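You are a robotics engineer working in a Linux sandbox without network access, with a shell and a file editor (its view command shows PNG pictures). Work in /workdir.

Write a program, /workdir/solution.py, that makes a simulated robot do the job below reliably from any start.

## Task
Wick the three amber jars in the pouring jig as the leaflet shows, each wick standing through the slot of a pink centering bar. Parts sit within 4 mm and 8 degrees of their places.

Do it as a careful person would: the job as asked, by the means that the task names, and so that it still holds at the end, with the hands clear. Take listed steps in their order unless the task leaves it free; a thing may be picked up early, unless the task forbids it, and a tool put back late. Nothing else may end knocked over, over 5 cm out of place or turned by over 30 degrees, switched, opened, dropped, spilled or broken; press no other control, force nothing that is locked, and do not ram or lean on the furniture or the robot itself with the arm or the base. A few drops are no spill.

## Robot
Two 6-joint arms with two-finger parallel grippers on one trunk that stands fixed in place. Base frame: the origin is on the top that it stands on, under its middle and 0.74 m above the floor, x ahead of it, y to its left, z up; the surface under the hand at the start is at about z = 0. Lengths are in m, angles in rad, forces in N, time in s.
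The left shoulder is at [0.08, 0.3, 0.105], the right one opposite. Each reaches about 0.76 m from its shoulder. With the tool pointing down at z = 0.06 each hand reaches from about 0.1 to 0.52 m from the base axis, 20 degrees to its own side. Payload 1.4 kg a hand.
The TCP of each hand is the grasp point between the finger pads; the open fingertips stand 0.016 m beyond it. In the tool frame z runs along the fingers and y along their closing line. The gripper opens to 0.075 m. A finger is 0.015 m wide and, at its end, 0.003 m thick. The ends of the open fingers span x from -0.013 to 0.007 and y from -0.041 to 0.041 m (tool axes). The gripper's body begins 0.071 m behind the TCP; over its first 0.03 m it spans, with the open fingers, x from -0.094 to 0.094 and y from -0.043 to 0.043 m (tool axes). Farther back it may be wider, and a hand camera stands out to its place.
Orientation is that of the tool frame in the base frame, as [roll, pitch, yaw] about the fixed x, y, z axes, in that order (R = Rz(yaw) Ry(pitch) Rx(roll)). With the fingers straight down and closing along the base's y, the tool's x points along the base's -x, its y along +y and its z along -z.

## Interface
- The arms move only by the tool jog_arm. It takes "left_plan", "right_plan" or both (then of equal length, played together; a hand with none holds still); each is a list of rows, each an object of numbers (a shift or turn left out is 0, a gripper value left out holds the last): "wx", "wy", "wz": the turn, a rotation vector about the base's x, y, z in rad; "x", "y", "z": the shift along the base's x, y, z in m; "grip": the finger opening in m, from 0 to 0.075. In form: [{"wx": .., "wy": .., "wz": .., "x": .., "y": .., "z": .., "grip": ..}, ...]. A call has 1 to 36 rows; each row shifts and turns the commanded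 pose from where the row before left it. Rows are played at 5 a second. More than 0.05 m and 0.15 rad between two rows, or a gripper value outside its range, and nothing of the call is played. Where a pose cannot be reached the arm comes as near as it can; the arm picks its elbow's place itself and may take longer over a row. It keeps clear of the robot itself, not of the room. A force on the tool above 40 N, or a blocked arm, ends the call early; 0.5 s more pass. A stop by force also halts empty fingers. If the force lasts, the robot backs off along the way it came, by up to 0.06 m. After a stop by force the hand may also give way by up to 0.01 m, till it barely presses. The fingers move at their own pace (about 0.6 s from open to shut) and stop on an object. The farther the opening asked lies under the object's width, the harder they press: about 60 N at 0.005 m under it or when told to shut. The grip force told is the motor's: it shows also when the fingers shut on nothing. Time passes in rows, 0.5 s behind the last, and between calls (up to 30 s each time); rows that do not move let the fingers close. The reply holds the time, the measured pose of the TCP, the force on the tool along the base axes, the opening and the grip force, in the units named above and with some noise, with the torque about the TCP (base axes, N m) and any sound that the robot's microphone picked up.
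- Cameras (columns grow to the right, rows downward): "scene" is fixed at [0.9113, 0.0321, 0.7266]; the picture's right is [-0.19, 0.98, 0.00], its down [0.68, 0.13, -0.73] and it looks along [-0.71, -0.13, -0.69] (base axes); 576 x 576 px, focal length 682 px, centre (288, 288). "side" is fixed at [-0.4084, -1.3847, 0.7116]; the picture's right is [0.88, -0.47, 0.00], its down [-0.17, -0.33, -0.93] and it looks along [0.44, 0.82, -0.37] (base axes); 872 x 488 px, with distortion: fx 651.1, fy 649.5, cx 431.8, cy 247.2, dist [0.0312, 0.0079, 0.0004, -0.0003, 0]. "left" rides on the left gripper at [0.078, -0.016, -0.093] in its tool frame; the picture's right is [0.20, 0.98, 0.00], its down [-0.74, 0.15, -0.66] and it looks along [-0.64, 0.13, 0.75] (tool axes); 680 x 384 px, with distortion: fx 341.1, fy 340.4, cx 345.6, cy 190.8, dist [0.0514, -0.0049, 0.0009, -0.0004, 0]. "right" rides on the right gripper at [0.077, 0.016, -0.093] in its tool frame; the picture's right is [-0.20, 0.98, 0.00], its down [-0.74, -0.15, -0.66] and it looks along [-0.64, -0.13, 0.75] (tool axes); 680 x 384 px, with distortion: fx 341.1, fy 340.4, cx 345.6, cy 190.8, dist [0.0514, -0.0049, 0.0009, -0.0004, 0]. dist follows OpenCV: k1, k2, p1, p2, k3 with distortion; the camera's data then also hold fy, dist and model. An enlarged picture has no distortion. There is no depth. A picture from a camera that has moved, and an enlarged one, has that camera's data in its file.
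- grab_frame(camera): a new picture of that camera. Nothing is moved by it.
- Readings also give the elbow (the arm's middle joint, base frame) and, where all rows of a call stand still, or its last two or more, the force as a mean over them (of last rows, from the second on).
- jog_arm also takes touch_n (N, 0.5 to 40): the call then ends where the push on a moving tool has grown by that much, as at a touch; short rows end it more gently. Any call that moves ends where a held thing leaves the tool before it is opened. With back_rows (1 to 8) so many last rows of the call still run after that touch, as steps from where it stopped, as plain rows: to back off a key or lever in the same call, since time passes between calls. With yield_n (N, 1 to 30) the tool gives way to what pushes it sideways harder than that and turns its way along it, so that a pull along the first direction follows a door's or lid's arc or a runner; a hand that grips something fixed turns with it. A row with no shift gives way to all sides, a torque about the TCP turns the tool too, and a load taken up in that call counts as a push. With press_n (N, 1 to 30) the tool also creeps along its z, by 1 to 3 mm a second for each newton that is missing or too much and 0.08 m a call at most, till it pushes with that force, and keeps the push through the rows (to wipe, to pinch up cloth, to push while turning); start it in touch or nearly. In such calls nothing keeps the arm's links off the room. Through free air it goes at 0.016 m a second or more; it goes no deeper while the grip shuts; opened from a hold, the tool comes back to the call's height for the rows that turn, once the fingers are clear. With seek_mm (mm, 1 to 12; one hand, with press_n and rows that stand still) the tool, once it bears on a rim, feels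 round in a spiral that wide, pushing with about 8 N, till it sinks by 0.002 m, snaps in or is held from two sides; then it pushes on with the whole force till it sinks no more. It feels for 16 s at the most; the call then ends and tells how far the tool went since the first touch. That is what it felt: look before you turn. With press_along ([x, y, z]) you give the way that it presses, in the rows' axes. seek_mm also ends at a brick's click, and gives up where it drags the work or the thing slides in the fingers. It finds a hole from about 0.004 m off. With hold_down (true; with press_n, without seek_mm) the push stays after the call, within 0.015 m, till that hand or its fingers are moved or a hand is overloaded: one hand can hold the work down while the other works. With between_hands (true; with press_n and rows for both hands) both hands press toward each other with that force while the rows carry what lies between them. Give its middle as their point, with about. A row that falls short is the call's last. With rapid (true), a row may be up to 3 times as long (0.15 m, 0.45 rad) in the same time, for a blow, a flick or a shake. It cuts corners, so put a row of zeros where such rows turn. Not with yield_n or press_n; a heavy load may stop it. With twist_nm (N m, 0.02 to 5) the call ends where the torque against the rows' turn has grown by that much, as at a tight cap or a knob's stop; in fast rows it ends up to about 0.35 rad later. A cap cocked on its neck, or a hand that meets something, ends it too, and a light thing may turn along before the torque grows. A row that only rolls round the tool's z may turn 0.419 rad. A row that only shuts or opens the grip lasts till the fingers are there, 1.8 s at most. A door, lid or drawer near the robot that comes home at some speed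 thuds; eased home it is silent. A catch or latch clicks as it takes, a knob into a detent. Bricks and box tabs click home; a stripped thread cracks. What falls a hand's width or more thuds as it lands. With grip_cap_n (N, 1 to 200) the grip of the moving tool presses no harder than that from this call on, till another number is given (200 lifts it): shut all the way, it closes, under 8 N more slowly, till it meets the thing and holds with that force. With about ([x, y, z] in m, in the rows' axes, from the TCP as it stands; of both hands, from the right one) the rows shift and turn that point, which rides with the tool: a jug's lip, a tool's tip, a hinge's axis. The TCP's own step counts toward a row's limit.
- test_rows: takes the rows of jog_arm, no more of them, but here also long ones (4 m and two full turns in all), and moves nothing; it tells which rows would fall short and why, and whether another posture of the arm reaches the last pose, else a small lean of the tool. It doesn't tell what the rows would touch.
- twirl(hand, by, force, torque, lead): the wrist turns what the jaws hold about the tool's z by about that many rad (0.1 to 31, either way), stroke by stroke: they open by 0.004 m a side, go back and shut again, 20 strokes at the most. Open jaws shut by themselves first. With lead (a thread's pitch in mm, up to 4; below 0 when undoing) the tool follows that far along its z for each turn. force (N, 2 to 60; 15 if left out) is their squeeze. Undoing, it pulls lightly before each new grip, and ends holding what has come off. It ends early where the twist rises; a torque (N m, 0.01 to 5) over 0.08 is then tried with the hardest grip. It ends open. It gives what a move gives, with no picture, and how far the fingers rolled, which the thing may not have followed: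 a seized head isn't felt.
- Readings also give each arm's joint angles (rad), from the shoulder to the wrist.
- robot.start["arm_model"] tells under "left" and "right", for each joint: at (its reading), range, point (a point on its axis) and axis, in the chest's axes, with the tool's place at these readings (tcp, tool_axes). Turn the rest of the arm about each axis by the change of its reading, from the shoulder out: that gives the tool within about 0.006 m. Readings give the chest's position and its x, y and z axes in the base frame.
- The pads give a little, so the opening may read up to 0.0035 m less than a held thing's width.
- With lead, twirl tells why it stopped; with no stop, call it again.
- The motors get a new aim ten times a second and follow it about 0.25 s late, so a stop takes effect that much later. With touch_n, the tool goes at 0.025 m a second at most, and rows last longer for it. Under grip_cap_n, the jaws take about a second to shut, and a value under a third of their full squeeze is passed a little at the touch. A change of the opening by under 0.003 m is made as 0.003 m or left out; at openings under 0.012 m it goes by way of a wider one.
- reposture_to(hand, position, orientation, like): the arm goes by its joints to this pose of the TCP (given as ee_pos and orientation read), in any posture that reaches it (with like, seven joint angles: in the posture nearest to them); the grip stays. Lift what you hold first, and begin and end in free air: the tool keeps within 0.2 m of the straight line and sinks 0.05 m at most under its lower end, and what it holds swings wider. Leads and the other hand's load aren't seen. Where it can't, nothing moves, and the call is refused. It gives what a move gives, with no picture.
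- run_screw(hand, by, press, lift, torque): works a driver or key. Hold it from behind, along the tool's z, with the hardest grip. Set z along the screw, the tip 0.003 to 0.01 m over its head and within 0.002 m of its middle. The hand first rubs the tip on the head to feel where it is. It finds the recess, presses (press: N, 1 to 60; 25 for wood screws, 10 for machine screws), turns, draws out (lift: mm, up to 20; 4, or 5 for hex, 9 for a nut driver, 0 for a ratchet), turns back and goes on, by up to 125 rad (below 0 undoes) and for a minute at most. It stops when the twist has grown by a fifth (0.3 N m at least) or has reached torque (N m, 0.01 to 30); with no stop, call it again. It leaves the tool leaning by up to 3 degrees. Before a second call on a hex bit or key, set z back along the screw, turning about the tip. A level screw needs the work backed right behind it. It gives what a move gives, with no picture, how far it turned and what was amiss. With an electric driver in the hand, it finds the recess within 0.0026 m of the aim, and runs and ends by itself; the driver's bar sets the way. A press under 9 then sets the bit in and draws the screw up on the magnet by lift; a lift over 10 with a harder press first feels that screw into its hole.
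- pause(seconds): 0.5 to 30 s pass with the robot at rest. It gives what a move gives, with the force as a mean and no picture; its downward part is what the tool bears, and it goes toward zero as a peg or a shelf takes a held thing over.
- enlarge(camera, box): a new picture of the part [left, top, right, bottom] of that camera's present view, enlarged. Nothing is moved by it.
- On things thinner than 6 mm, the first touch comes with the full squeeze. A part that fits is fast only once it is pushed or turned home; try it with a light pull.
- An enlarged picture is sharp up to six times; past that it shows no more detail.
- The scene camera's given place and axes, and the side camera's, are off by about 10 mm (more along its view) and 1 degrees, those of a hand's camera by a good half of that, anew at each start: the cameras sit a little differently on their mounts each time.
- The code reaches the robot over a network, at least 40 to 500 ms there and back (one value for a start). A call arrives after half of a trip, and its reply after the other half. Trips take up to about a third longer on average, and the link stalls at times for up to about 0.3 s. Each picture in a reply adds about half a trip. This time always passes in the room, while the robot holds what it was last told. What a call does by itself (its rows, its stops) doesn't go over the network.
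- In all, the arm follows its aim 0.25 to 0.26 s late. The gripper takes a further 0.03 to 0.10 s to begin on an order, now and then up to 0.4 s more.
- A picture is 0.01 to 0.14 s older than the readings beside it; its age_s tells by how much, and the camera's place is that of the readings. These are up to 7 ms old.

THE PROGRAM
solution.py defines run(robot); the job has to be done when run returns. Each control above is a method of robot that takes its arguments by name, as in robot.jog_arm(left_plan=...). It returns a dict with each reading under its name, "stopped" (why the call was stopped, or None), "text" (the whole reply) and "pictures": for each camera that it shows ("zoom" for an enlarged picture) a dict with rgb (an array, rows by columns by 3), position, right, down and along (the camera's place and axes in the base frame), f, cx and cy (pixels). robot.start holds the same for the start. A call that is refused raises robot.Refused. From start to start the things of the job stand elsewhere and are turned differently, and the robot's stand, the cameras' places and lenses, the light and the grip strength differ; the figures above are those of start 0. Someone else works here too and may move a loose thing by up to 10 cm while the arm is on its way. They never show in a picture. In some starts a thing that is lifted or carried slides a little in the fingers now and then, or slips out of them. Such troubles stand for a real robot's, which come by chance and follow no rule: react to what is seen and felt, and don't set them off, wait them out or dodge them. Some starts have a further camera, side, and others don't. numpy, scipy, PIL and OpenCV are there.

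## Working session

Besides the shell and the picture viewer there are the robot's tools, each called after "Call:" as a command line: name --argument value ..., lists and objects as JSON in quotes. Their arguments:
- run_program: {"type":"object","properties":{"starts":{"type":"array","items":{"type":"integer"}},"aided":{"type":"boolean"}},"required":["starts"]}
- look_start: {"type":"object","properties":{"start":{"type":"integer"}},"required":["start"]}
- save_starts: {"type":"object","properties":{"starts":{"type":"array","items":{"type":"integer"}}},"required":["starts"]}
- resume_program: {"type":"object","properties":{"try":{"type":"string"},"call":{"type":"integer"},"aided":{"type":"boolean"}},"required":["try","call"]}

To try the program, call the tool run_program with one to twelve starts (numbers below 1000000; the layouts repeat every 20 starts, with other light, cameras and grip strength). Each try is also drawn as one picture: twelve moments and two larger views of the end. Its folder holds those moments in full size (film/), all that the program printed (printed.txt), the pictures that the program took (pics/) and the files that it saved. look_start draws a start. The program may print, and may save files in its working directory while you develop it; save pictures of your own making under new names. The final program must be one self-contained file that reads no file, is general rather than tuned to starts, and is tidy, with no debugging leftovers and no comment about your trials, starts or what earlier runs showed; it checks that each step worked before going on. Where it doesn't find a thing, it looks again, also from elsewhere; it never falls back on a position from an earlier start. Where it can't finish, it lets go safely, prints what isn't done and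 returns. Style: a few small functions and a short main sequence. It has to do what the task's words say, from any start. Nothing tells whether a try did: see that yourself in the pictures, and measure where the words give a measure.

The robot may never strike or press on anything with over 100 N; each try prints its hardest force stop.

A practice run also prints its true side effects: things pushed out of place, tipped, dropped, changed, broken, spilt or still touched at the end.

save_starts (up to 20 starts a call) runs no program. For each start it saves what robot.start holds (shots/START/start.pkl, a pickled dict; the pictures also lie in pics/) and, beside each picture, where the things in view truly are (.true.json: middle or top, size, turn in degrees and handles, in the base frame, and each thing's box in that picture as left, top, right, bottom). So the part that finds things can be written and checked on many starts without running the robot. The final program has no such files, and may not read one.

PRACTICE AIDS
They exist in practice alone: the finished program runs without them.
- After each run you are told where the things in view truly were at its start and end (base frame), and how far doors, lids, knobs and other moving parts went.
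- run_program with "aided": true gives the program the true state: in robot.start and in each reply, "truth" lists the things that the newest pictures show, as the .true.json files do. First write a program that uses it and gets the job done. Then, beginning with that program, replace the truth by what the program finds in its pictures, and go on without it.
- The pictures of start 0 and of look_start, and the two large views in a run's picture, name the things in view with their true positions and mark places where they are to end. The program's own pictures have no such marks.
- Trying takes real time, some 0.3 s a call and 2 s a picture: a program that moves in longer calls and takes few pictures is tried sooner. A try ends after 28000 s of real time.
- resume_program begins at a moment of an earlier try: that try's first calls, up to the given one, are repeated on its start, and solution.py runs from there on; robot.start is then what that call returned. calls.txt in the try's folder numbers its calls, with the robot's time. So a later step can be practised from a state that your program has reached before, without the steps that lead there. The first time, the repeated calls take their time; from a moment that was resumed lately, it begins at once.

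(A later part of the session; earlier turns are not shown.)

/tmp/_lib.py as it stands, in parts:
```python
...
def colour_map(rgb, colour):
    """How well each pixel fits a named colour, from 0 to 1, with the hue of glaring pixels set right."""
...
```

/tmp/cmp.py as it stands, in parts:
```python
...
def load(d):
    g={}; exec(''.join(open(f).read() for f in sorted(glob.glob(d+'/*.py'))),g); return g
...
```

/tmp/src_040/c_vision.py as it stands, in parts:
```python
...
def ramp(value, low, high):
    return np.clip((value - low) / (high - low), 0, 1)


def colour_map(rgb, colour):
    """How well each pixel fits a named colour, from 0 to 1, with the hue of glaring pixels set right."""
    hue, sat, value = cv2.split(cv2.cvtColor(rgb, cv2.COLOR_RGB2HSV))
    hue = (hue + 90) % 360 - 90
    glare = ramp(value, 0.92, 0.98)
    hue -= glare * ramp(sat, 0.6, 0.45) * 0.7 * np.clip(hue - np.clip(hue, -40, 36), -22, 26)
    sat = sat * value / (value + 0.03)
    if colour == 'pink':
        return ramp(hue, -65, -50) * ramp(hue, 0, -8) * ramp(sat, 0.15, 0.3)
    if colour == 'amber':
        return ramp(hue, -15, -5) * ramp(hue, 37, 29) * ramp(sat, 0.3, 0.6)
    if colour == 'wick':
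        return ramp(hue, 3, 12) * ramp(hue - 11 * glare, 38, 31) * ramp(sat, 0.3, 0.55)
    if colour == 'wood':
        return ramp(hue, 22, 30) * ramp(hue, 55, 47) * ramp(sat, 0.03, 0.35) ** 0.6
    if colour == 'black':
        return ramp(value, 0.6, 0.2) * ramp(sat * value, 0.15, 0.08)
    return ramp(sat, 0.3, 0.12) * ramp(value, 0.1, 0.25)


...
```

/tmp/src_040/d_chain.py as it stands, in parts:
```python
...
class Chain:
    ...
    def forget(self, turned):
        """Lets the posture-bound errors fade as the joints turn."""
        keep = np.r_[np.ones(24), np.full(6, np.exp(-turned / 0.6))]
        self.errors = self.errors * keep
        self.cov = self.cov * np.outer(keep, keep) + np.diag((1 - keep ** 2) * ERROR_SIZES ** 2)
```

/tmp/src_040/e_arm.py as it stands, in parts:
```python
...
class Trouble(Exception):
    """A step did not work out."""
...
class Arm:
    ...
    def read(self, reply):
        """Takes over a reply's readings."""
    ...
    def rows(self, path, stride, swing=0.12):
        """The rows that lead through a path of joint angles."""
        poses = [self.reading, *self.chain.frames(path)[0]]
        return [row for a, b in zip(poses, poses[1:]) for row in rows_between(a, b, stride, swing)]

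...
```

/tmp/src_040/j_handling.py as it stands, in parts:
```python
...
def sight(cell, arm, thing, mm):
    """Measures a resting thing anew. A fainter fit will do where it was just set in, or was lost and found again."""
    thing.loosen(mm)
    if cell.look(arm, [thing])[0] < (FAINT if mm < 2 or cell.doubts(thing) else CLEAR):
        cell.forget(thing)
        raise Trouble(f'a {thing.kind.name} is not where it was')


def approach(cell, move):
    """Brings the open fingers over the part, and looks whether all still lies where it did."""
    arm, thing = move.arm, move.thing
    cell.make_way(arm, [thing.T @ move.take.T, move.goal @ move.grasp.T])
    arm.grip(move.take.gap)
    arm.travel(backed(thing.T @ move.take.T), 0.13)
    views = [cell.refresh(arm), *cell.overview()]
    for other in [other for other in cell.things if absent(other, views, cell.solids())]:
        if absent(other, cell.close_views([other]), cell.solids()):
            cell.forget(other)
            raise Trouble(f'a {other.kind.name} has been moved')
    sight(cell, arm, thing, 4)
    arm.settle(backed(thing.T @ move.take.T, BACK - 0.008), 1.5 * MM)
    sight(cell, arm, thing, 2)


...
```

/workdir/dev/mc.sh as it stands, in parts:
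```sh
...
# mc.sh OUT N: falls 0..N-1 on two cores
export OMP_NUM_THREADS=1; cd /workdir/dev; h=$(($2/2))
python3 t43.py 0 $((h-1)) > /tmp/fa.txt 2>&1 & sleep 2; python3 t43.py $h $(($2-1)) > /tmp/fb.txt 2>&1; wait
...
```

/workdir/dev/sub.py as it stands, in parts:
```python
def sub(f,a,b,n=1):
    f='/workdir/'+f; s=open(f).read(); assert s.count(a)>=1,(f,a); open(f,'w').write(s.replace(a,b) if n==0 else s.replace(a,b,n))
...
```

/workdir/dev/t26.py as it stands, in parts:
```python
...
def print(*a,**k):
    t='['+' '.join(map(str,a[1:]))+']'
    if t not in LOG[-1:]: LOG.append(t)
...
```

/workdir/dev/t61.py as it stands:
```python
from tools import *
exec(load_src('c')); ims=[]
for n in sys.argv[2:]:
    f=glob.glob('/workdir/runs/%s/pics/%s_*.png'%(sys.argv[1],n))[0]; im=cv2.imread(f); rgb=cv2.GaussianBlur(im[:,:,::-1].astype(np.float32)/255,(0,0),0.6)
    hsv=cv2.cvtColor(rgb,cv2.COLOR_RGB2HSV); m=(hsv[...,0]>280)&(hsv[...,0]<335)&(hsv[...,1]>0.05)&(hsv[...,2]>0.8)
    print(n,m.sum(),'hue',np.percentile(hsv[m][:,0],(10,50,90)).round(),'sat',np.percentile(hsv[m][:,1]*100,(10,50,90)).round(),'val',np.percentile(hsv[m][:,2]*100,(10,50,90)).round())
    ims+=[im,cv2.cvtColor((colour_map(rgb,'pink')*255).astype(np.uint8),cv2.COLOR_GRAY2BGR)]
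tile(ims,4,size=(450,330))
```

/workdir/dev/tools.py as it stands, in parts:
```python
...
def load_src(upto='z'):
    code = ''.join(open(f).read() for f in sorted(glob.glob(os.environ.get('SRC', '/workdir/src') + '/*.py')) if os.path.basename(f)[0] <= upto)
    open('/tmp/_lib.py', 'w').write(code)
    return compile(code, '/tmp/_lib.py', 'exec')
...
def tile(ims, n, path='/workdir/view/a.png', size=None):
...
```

View /workdir/view/a.png

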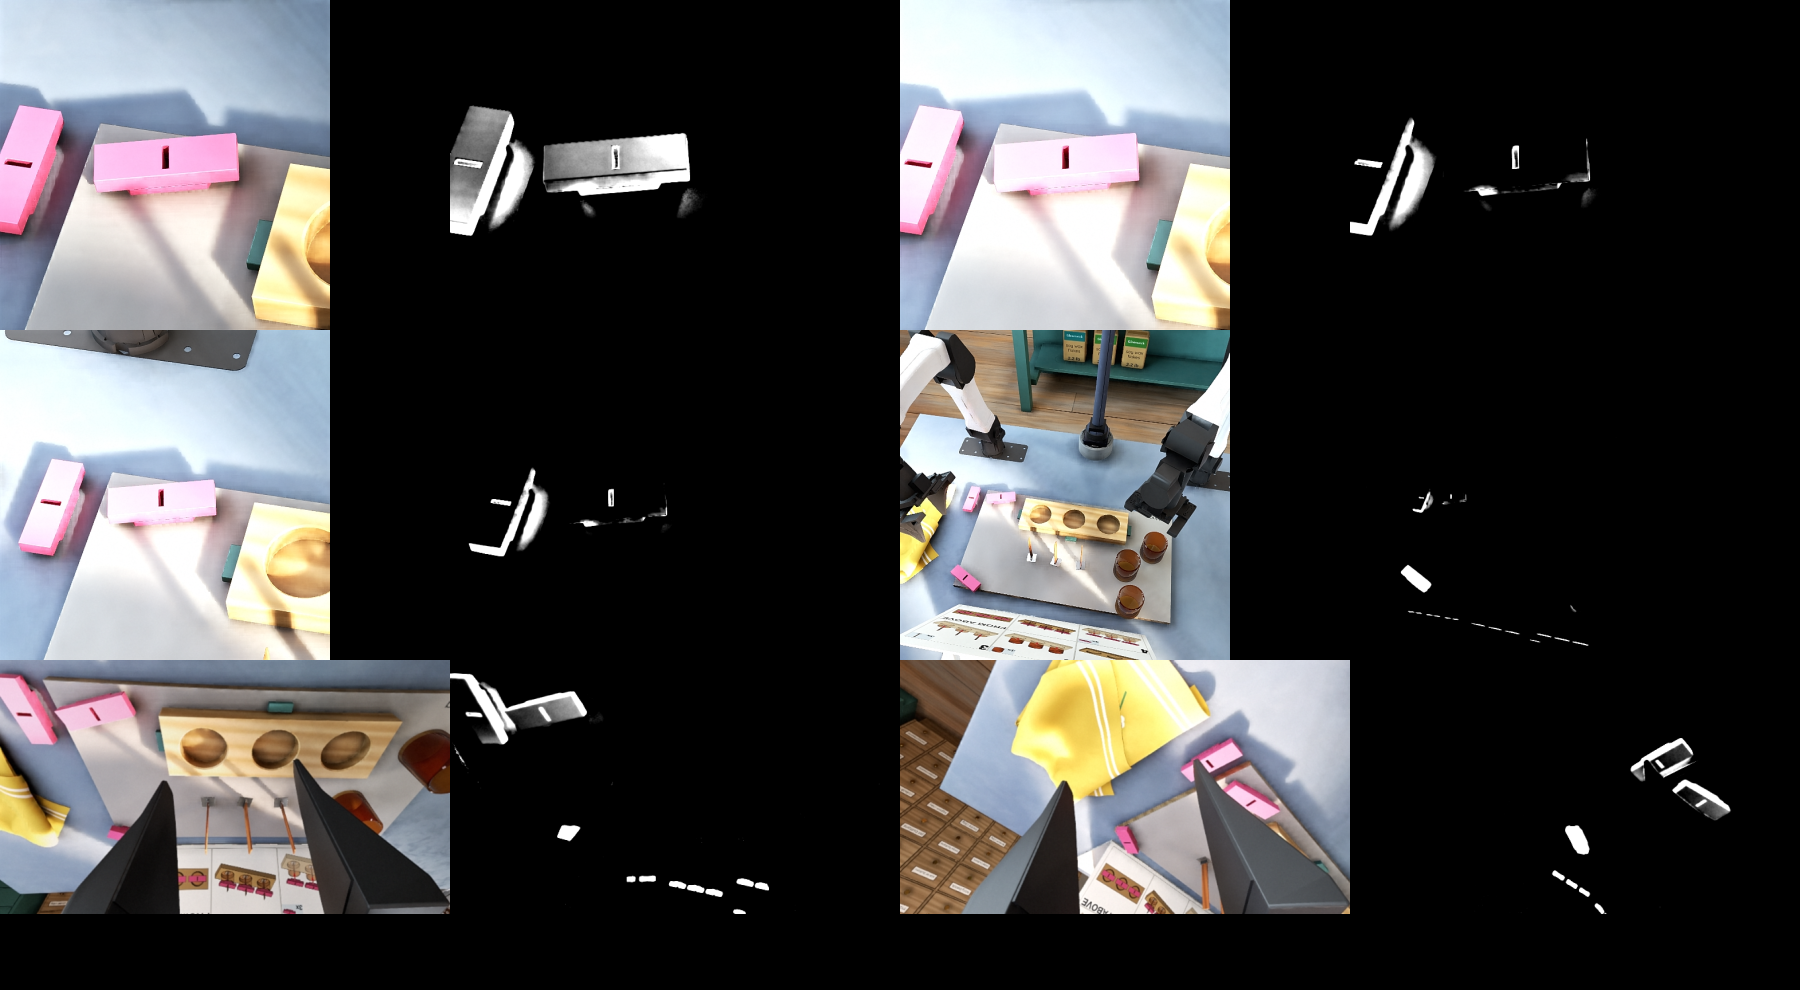

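```bash
cd /workdir; cat > /tmp/e3.py <<'EOF'
import sys; sys.path.insert(0,'/workdir/dev')
from sub import sub
sub('src/c_vision.py','''        return ramp(hue, -65, -50) * ramp(hue, 0, -8) * ramp(sat, 0.15, 0.3)
''','''        bleached = ramp(value, 0.8, 0.92) * ramp(hue, -18, -28)
        return ramp(hue + 8 * bleached, -65, -50) * ramp(hue, 0, -8) * ramp(sat * (1 + 2.5 * bleached), 0.15, 0.3)
''')
sub('src/j_handling.py','''            cell.forget(other)
            raise Trouble(f'a {other.kind.name} has been moved')
''','''            sight(cell, arm, other, 4)
''')
EOF
python3 /tmp/e3.py; cd dev; python3 t61.py 041_start502 054 070 077 053 034 045 >/dev/null; cp ../view/a.png ../view/b.png; cat > t62.py <<'EOF'
"""where the new pink map differs most from the old one"""
from tools import *
exec(load_src('c')); new=colour_map
ns={}; exec(''.join(open(f).read() for f in sorted(glob.glob('/tmp/src_040/[a-c]_*.py'))),ns); old=ns['colour_map']; rows=[]
for d in sorted(glob.glob('/workdir/runs/03[0-6]_*')+glob.glob('/workdir/runs/04*')):
    best=None
    for f in sorted(glob.glob(d+'/pics/*.png'))[4:40:2]:
        im=cv2.imread(f); rgb=cv2.GaussianBlur(im[:,:,::-1].astype(np.float32)/255,(0,0),0.6); x=new(rgb,'pink')-old(rgb,'pink')
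        if best is None or x.mean()>best[0]: best=(x.mean(),f,im,x)
    if best: rows.append(best)
rows.sort(key=lambda r:-r[0]); ims=[]
for m,f,im,x in rows[:12]:
    print('%.3f'%m,f[14:]); ims+=[im,cv2.cvtColor((np.clip(x,0,1)*255).astype(np.uint8),cv2.COLOR_GRAY2BGR)]
tile(ims,6,size=(300,240))
EOF
OMP_NUM_THREADS=1 python3 t62.py
```

```text
0.041 041_start502/pics/070_zoom.png
0.032 036_start269/pics/083_zoom.png
0.030 031_start169/pics/080_zoom.png
0.028 034_start249/pics/071_zoom.png
0.017 041_start503/pics/099_zoom.png
0.017 035_start255/pics/103_zoom.png
0.015 034_start243/pics/099_zoom.png
0.015 032_start178/pics/082_zoom.png
0.012 032_start175/pics/080_zoom.png
0.011 036_start263/pics/094_zoom.png
0.010 040_start263/pics/093_zoom.png
0.009 033_start223/pics/112_zoom.png
```

View /workdir/view/a.png

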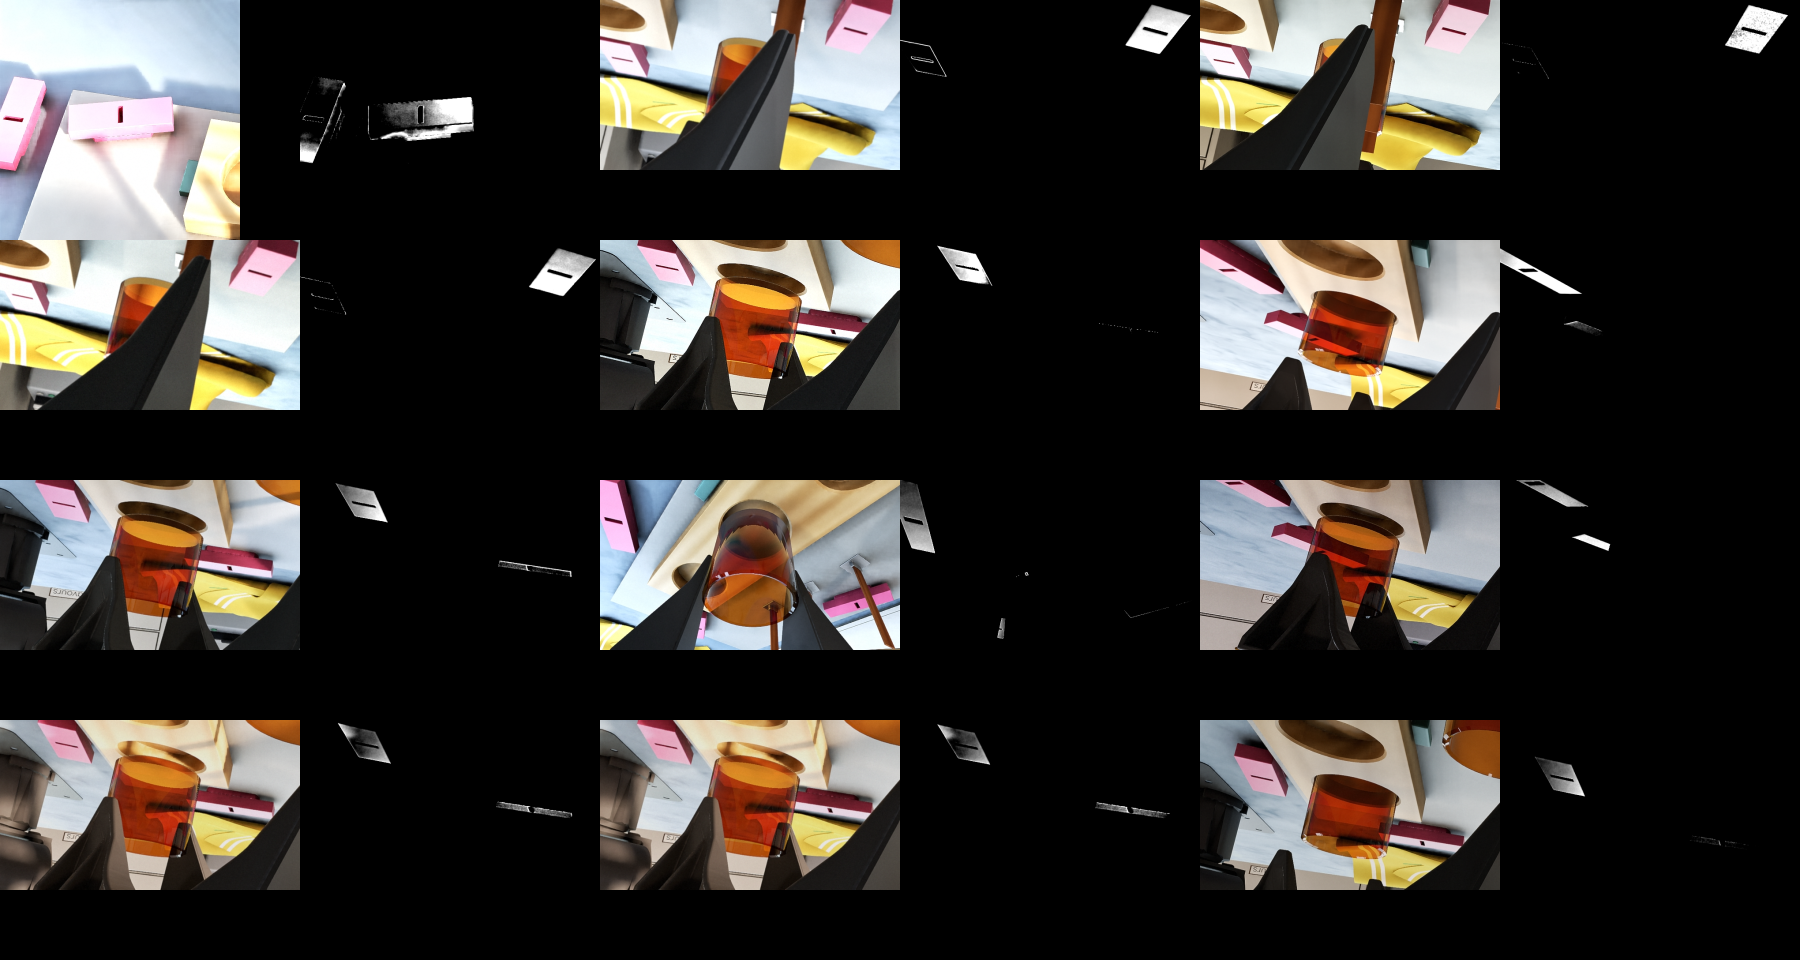

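```bash
cd /workdir/dev; python3 - <<'EOF'
from tools import *
exec(load_src('c'))
im=cv2.imread('/workdir/runs/041_start502/pics/070_zoom.png'); rgb=cv2.GaussianBlur(im[:,:,::-1].astype(np.float32)/255,(0,0),0.6); hsv=cv2.cvtColor(rgb,cv2.COLOR_RGB2HSV); m=colour_map(rgb,'pink')
for x,y in ((60,220),(50,250),(25,330),(200,270),(240,270),(330,260),(390,255),(240,320),(350,312),(300,360),(300,100)): print(x,y,im[y,x,::-1],hsv[y,x]*[1,100,100],'%.2f'%m[y,x])
EOF
```

```text
60 220 [254 241 254] [299.87   5.    99.75] 0.13
50 250 [255 246 255] [300.76   3.39 100.  ] 0.00
25 330 [254 242 255] [298.05   4.97  99.89] 0.13
200 270 [255 243 255] [299.31   4.75  99.94] 0.08
240 270 [255 241 255] [299.3    5.61  99.93] 0.27
330 260 [255 233 255] [299.69   8.47  99.99] 0.92
390 255 [255 223 255] [299.79  12.66  99.98] 1.00
240 320 [254 221 253] [302.42  12.81  99.75] 1.00
350 312 [255 231 255] [300.63   9.14  99.94] 1.00
300 360 [254 255 255] [164.42   0.22  99.99] 0.00
300 100 [233 247 254] [199.22   8.35  99.77] 0.00
```

View /workdir/view/b.png

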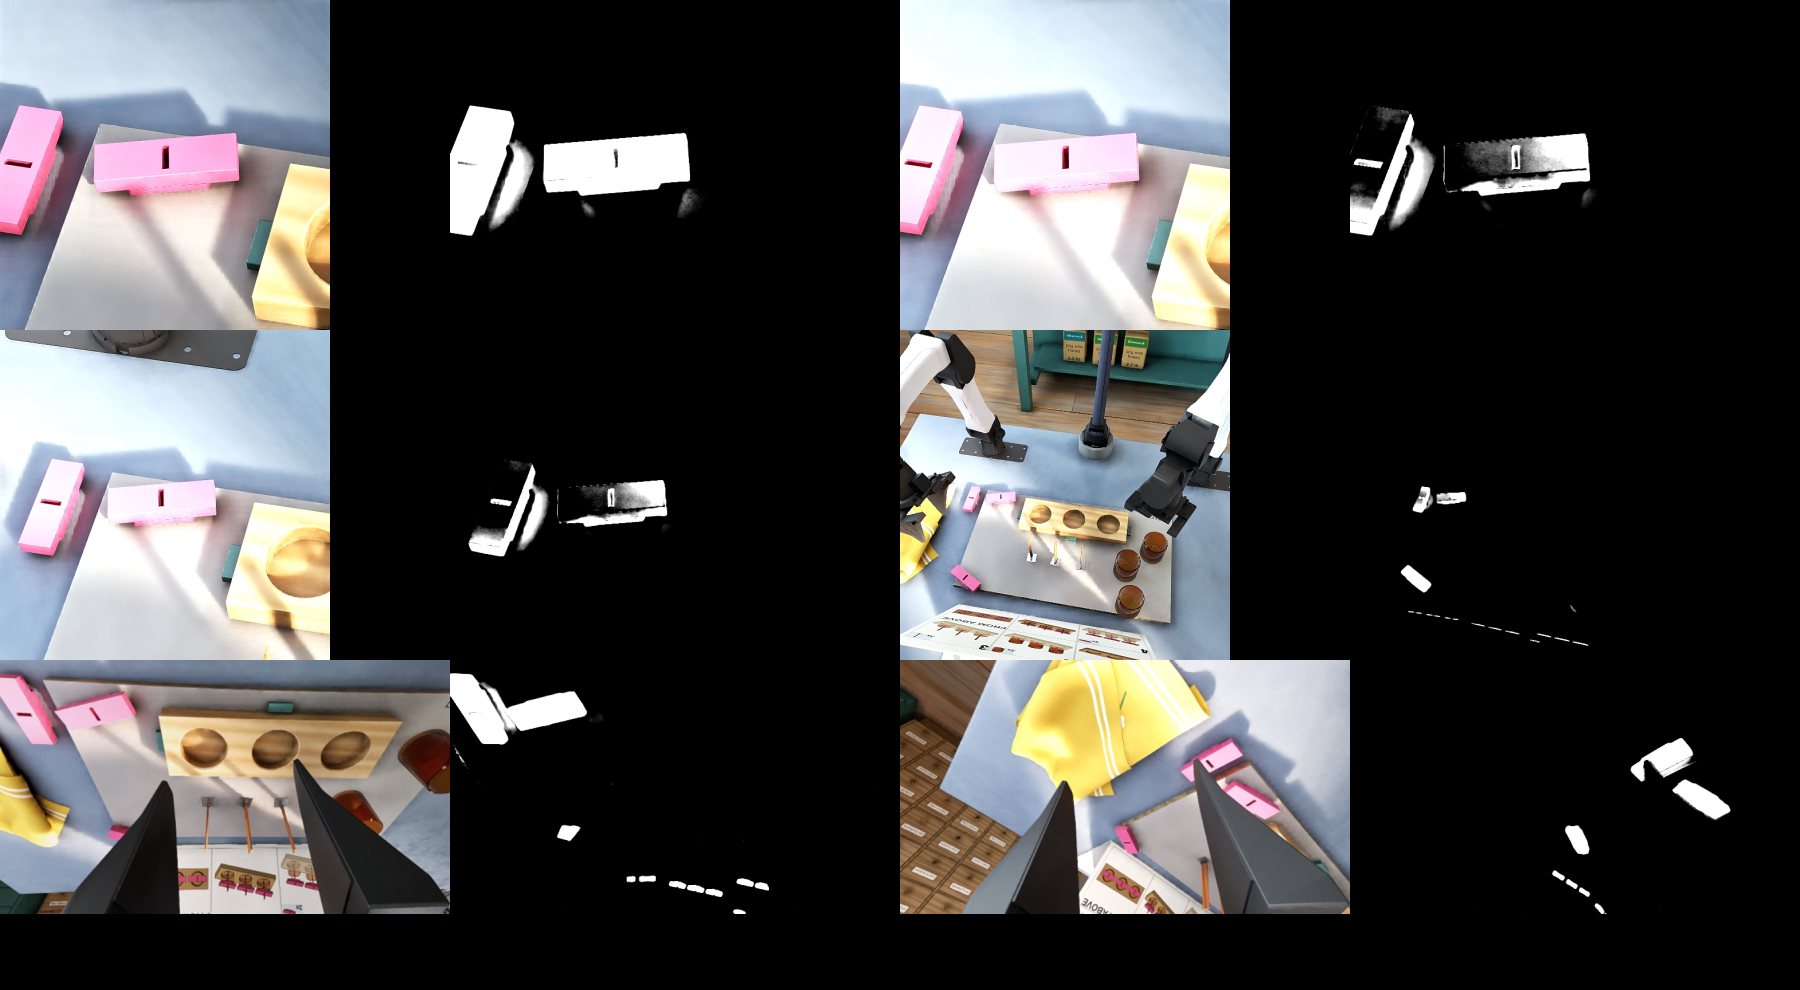

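```bash
cd /workdir; python3 - <<'EOF'
import sys; sys.path.insert(0,'/workdir/dev')
from sub import sub
sub('src/c_vision.py','''        bleached = ramp(value, 0.8, 0.92) * ramp(hue, -18, -28)
        return ramp(hue + 8 * bleached, -65, -50) * ramp(hue, 0, -8) * ramp(sat * (1 + 2.5 * bleached), 0.15, 0.3)
''','''        bleached = (ramp(value, 0.8, 0.92) + glare) * ramp(hue, -18, -28)
        return ramp(hue + 4 * bleached, -65, -50) * ramp(hue, 0, -8) * ramp(sat * (1 + 2.2 * bleached), 0.15, 0.3)
''')
EOF
cd dev; OMP_NUM_THREADS=1 python3 t62.py | head -5; awk 'length>120' ../src/*.py
```

```text
0.068 041_start502/pics/070_zoom.png
0.034 036_start269/pics/083_zoom.png
0.032 031_start169/pics/080_zoom.png
0.029 034_start249/pics/071_zoom.png
0.020 035_start255/pics/103_zoom.png
```

View /workdir/view/a.png

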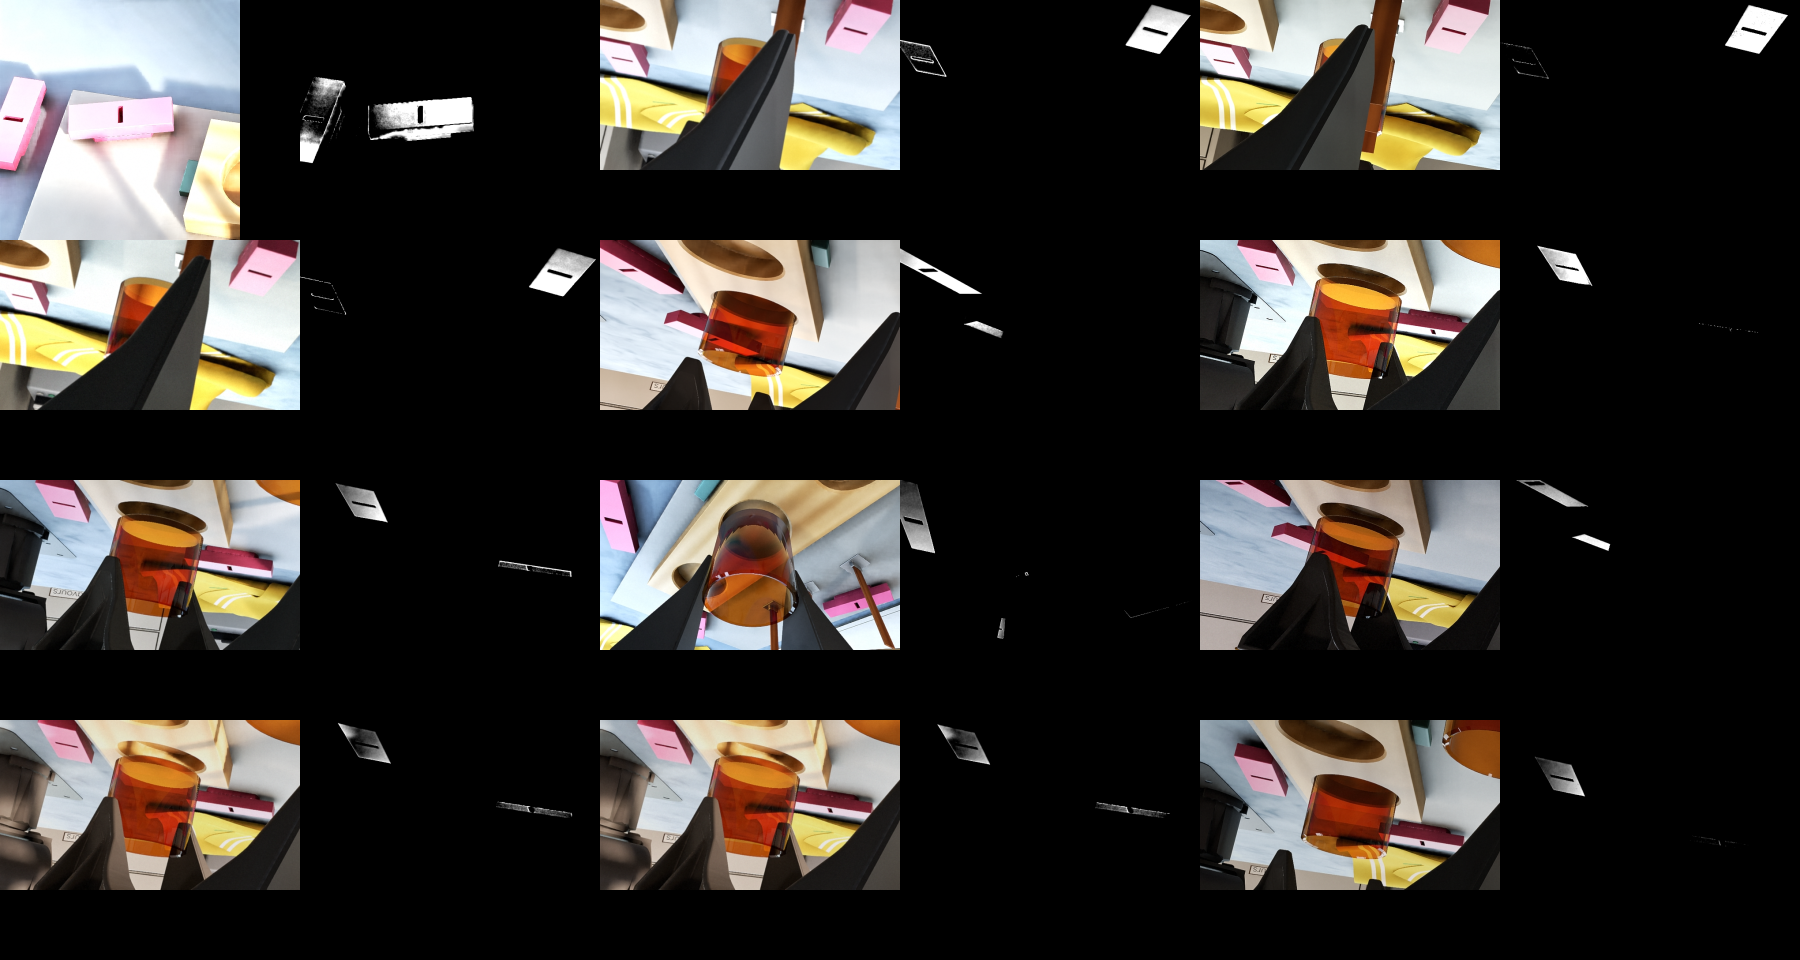

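Call:
save_starts --starts '[600,601,602,603,604,605,606,607,608,609,610,611,612,613,614,615,616,617,618,619]'

```text
shots/600: start.pkl, pics/000_scene.true.json, pics/000_right.true.json, pics/000_left.true.json, pics/000_side.true.json
shots/601: start.pkl, pics/000_scene.true.json, pics/000_right.true.json, pics/000_left.true.json, pics/000_side.true.json
shots/602: start.pkl, pics/000_scene.true.json, pics/000_right.true.json, pics/000_left.true.json, pics/000_side.true.json
shots/603: start.pkl, pics/000_scene.true.json, pics/000_right.true.json, pics/000_left.true.json, pics/000_side.true.json
shots/604: start.pkl, pics/000_scene.true.json, pics/000_right.true.json, pics/000_left.true.json, pics/000_side.true.json
shots/605: start.pkl, pics/000_scene.true.json, pics/000_right.true.json, pics/000_left.true.json, pics/000_side.true.json
shots/606: start.pkl, pics/000_scene.true.json, pics/000_right.true.json, pics/000_left.true.json, pics/000_side.true.json
shots/607: start.pkl, pics/000_scene.true.json, pics/000_right.true.json, pics/000_left.true.json, pics/000_side.true.json
shots/608: start.pkl, pics/000_scene.true.json, pics/000_right.true.json, pics/000_left.true.json, pics/000_side.true.json
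shots/609: start.pkl, pics/000_scene.true.json, pics/000_right.true.json, pics/000_left.true.json, pics/000_side.true.json
shots/610: start.pkl, pics/000_scene.true.json, pics/000_right.true.json, pics/000_left.true.json, pics/000_side.true.json
shots/611: start.pkl, pics/000_scene.true.json, pics/000_right.true.json, pics/000_left.true.json, pics/000_side.true.json
shots/612: start.pkl, pics/000_scene.true.json, pics/000_right.true.json, pics/000_left.true.json, pics/000_side.true.json
shots/613: start.pkl, pics/000_scene.true.json, pics/000_right.true.json, pics/000_left.true.json, pics/000_side.true.json
shots/614: start.pkl, pics/000_scene.true.json, pics/000_right.true.json, pics/000_left.true.json, pics/000_side.true.json
shots/615: start.pkl, pics/000_scene.true.json, pics/000_right.true.json, pics/000_left.true.json, pics/000_side.true.json
shots/616: start.pkl, pics/000_scene.true.json, pics/000_right.true.json, pics/000_left.true.json, pics/000_side.true.json
shots/617: start.pkl, pics/000_scene.true.json, pics/000_right.true.json, pics/000_left.true.json, pics/000_side.true.json
shots/618: start.pkl, pics/000_scene.true.json, pics/000_right.true.json, pics/000_left.true.json, pics/000_side.true.json
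shots/619: start.pkl, pics/000_scene.true.json, pics/000_right.true.json, pics/000_left.true.json, pics/000_side.true.json
```

Call:
save_starts --starts '[620,621,622,623,624,625,626,627,628,629,630,631,632,633,634,635,636,637,638,639]'

```text
shots/620: start.pkl, pics/000_scene.true.json, pics/000_right.true.json, pics/000_left.true.json, pics/000_side.true.json
shots/621: start.pkl, pics/000_scene.true.json, pics/000_right.true.json, pics/000_left.true.json, pics/000_side.true.json
shots/622: start.pkl, pics/000_scene.true.json, pics/000_right.true.json, pics/000_left.true.json, pics/000_side.true.json
shots/623: start.pkl, pics/000_scene.true.json, pics/000_right.true.json, pics/000_left.true.json, pics/000_side.true.json
shots/624: start.pkl, pics/000_scene.true.json, pics/000_right.true.json, pics/000_left.true.json, pics/000_side.true.json
shots/625: start.pkl, pics/000_scene.true.json, pics/000_right.true.json, pics/000_left.true.json, pics/000_side.true.json
shots/626: start.pkl, pics/000_scene.true.json, pics/000_right.true.json, pics/000_left.true.json, pics/000_side.true.json
shots/627: start.pkl, pics/000_scene.true.json, pics/000_right.true.json, pics/000_left.true.json, pics/000_side.true.json
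shots/628: start.pkl, pics/000_scene.true.json, pics/000_right.true.json, pics/000_left.true.json, pics/000_side.true.json
shots/629: start.pkl, pics/000_scene.true.json, pics/000_right.true.json, pics/000_left.true.json, pics/000_side.true.json
shots/630: start.pkl, pics/000_scene.true.json, pics/000_right.true.json, pics/000_left.true.json, pics/000_side.true.json
shots/631: start.pkl, pics/000_scene.true.json, pics/000_right.true.json, pics/000_left.true.json, pics/000_side.true.json
shots/632: start.pkl, pics/000_scene.true.json, pics/000_right.true.json, pics/000_left.true.json, pics/000_side.true.json
shots/633: start.pkl, pics/000_scene.true.json, pics/000_right.true.json, pics/000_left.true.json, pics/000_side.true.json
shots/634: start.pkl, pics/000_scene.true.json, pics/000_right.true.json, pics/000_left.true.json, pics/000_side.true.json
shots/635: start.pkl, pics/000_scene.true.json, pics/000_right.true.json, pics/000_left.true.json, pics/000_side.true.json
shots/636: start.pkl, pics/000_scene.true.json, pics/000_right.true.json, pics/000_left.true.json, pics/000_side.true.json
shots/637: start.pkl, pics/000_scene.true.json, pics/000_right.true.json, pics/000_left.true.json, pics/000_side.true.json
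shots/638: start.pkl, pics/000_scene.true.json, pics/000_right.true.json, pics/000_left.true.json, pics/000_side.true.json
shots/639: start.pkl, pics/000_scene.true.json, pics/000_right.true.json, pics/000_left.true.json, pics/000_side.true.json
```

Call:
save_starts --starts '[640,641,642,643,644,645,646,647,648,649,650,651,652,653,654,655,656,657,658,659]'

```text
shots/640: start.pkl, pics/000_scene.true.json, pics/000_right.true.json, pics/000_left.true.json, pics/000_side.true.json
shots/641: start.pkl, pics/000_scene.true.json, pics/000_right.true.json, pics/000_left.true.json, pics/000_side.true.json
shots/642: start.pkl, pics/000_scene.true.json, pics/000_right.true.json, pics/000_left.true.json, pics/000_side.true.json
shots/643: start.pkl, pics/000_scene.true.json, pics/000_right.true.json, pics/000_left.true.json, pics/000_side.true.json
shots/644: start.pkl, pics/000_scene.true.json, pics/000_right.true.json, pics/000_left.true.json, pics/000_side.true.json
shots/645: start.pkl, pics/000_scene.true.json, pics/000_right.true.json, pics/000_left.true.json, pics/000_side.true.json
shots/646: start.pkl, pics/000_scene.true.json, pics/000_right.true.json, pics/000_left.true.json, pics/000_side.true.json
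shots/647: start.pkl, pics/000_scene.true.json, pics/000_right.true.json, pics/000_left.true.json, pics/000_side.true.json
shots/648: start.pkl, pics/000_scene.true.json, pics/000_right.true.json, pics/000_left.true.json, pics/000_side.true.json
shots/649: start.pkl, pics/000_scene.true.json, pics/000_right.true.json, pics/000_left.true.json, pics/000_side.true.json
shots/650: start.pkl, pics/000_scene.true.json, pics/000_right.true.json, pics/000_left.true.json, pics/000_side.true.json
shots/651: start.pkl, pics/000_scene.true.json, pics/000_right.true.json, pics/000_left.true.json, pics/000_side.true.json
shots/652: start.pkl, pics/000_scene.true.json, pics/000_right.true.json, pics/000_left.true.json, pics/000_side.true.json
shots/653: start.pkl, pics/000_scene.true.json, pics/000_right.true.json, pics/000_left.true.json, pics/000_side.true.json
shots/654: start.pkl, pics/000_scene.true.json, pics/000_right.true.json, pics/000_left.true.json, pics/000_side.true.json
shots/655: start.pkl, pics/000_scene.true.json, pics/000_right.true.json, pics/000_left.true.json, pics/000_side.true.json
shots/656: start.pkl, pics/000_scene.true.json, pics/000_right.true.json, pics/000_left.true.json, pics/000_side.true.json
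shots/657: start.pkl, pics/000_scene.true.json, pics/000_right.true.json, pics/000_left.true.json, pics/000_side.true.json
shots/658: start.pkl, pics/000_scene.true.json, pics/000_right.true.json, pics/000_left.true.json, pics/000_side.true.json
shots/659: start.pkl, pics/000_scene.true.json, pics/000_right.true.json, pics/000_left.true.json, pics/000_side.true.json
```

Call:
save_starts --starts '[660,661,662,663,664,665,666,667,668,669,670,671,672,673,674,675,676,677,678,679]'

```text
shots/660: start.pkl, pics/000_scene.true.json, pics/000_right.true.json, pics/000_left.true.json, pics/000_side.true.json
shots/661: start.pkl, pics/000_scene.true.json, pics/000_right.true.json, pics/000_left.true.json, pics/000_side.true.json
shots/662: start.pkl, pics/000_scene.true.json, pics/000_right.true.json, pics/000_left.true.json, pics/000_side.true.json
shots/663: start.pkl, pics/000_scene.true.json, pics/000_right.true.json, pics/000_left.true.json, pics/000_side.true.json
shots/664: start.pkl, pics/000_scene.true.json, pics/000_right.true.json, pics/000_left.true.json, pics/000_side.true.json
shots/665: start.pkl, pics/000_scene.true.json, pics/000_right.true.json, pics/000_left.true.json, pics/000_side.true.json
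shots/666: start.pkl, pics/000_scene.true.json, pics/000_right.true.json, pics/000_left.true.json, pics/000_side.true.json
shots/667: start.pkl, pics/000_scene.true.json, pics/000_right.true.json, pics/000_left.true.json, pics/000_side.true.json
shots/668: start.pkl, pics/000_scene.true.json, pics/000_right.true.json, pics/000_left.true.json, pics/000_side.true.json
shots/669: start.pkl, pics/000_scene.true.json, pics/000_right.true.json, pics/000_left.true.json, pics/000_side.true.json
shots/670: start.pkl, pics/000_scene.true.json, pics/000_right.true.json, pics/000_left.true.json, pics/000_side.true.json
shots/671: start.pkl, pics/000_scene.true.json, pics/000_right.true.json, pics/000_left.true.json, pics/000_side.true.json
shots/672: start.pkl, pics/000_scene.true.json, pics/000_right.true.json, pics/000_left.true.json, pics/000_side.true.json
shots/673: start.pkl, pics/000_scene.true.json, pics/000_right.true.json, pics/000_left.true.json, pics/000_side.true.json
shots/674: start.pkl, pics/000_scene.true.json, pics/000_right.true.json, pics/000_left.true.json, pics/000_side.true.json
shots/675: start.pkl, pics/000_scene.true.json, pics/000_right.true.json, pics/000_left.true.json, pics/000_side.true.json
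shots/676: start.pkl, pics/000_scene.true.json, pics/000_right.true.json, pics/000_left.true.json, pics/000_side.true.json
shots/677: start.pkl, pics/000_scene.true.json, pics/000_right.true.json, pics/000_left.true.json, pics/000_side.true.json
shots/678: start.pkl, pics/000_scene.true.json, pics/000_right.true.json, pics/000_left.true.json, pics/000_side.true.json
shots/679: start.pkl, pics/000_scene.true.json, pics/000_right.true.json, pics/000_left.true.json, pics/000_side.true.json
```

```bash
cd /workdir/dev; cat > t63.py <<'EOF'
"""ranks saved starts by how bleached the parts are"""
import glob,json,cv2,numpy as np,os,sys
tried={int(d.split('start')[-1]) for d in glob.glob('/workdir/runs/*_start*')}; rows=[]
for d in glob.glob('/workdir/shots/*'):
    n=int(os.path.basename(d))
    if n in tried: continue
    v=[]
    for cam in ('scene','left','right'):
        im=cv2.imread(f'{d}/pics/000_{cam}.png'); t=json.load(open(f'{d}/pics/000_{cam}.true.json')); t=t if isinstance(t,list) else t.get('things') or list(t.values())[0]
        for x in t:
            if x['name'] in ('amber jar','wooden wick','centering bar','pouring jig'):
                l,u,r,b=[max(0,int(q)) for q in x['box']]; p=im[u:b,l:r]
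                if p.size>30: v.append(((p[...,2]>243)&(p[...,1]>200)).mean())
    rows.append((np.mean(sorted(v)[-4:]),n))
rows.sort(reverse=True); print([(n,round(float(s),2)) for s,n in rows[:16]]); ims=[]
for s,n in rows[:18]:
    a=cv2.resize(cv2.imread(f'/workdir/shots/{n}/pics/000_scene.png'),(300,300),interpolation=cv2.INTER_AREA); cv2.putText(a,str(n),(2,20),0,0.7,(0,0,0),4); cv2.putText(a,str(n),(2,20),0,0.7,(0,255,255),1); ims.append(a)
cv2.imwrite('/workdir/view/a.png',np.vstack([np.hstack(ims[i:i+6]) for i in range(0,18,6)]))
EOF
python3 t63.py
```

```text
Traceback (most recent call last):
  File "/workdir/dev/t63.py", line 12, in <module>
    l,u,r,b=[max(0,int(q)) for q in x['box']]; p=im[u:b,l:r]
                                    ~^^^^^^^
KeyError: 'box'
```

View /workdir/view/a.png

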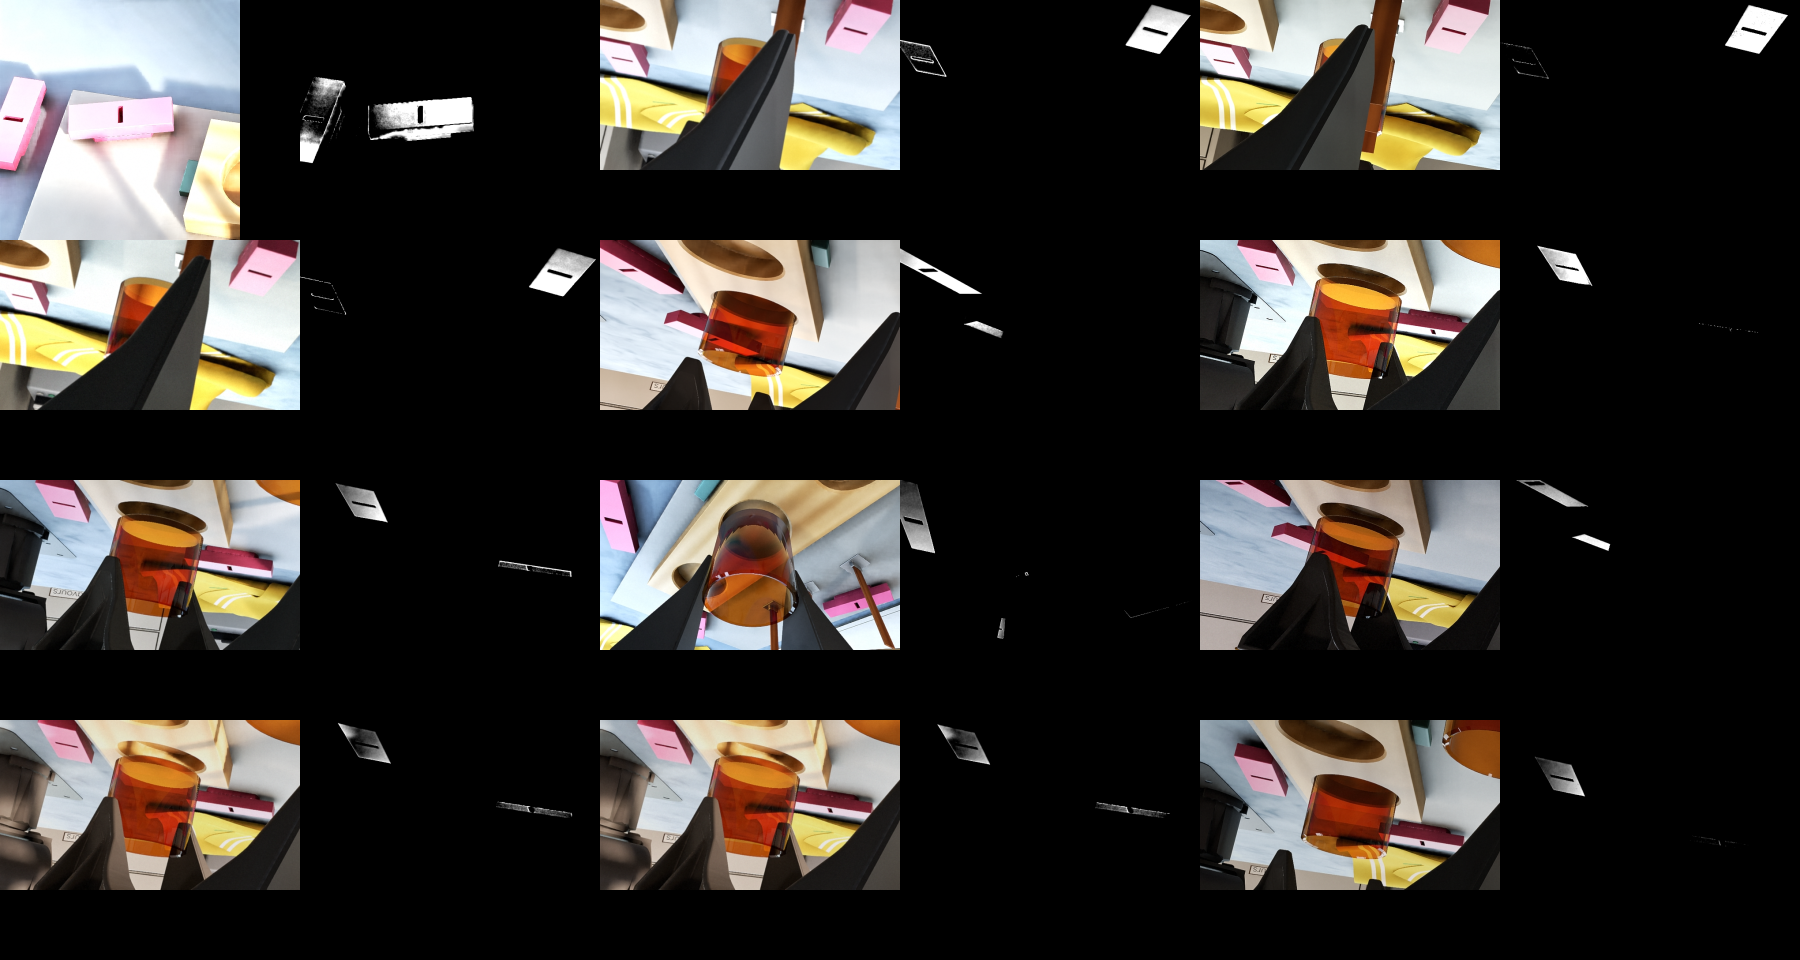

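```bash
cd /workdir/dev; K=$(python3 -c "
import json;t=json.load(open('/workdir/shots/600/pics/000_scene.true.json'));t=t if isinstance(t,list) else t.get('things') or list(t.values())[0]
print([k for k,v in t[0].items() if isinstance(v,list) and len(v)==4][0])"); echo $K; sed -i "s/x\['box'\]/x['$K']/" t63.py; python3 t63.py
```

```text
boxTraceback (most recent call last):
  File "/workdir/dev/t63.py", line 12, in <module>
    l,u,r,b=[max(0,int(q)) for q in x['box']]; p=im[u:b,l:r]
                                    ~^^^^^^^
KeyError: 'box'
```

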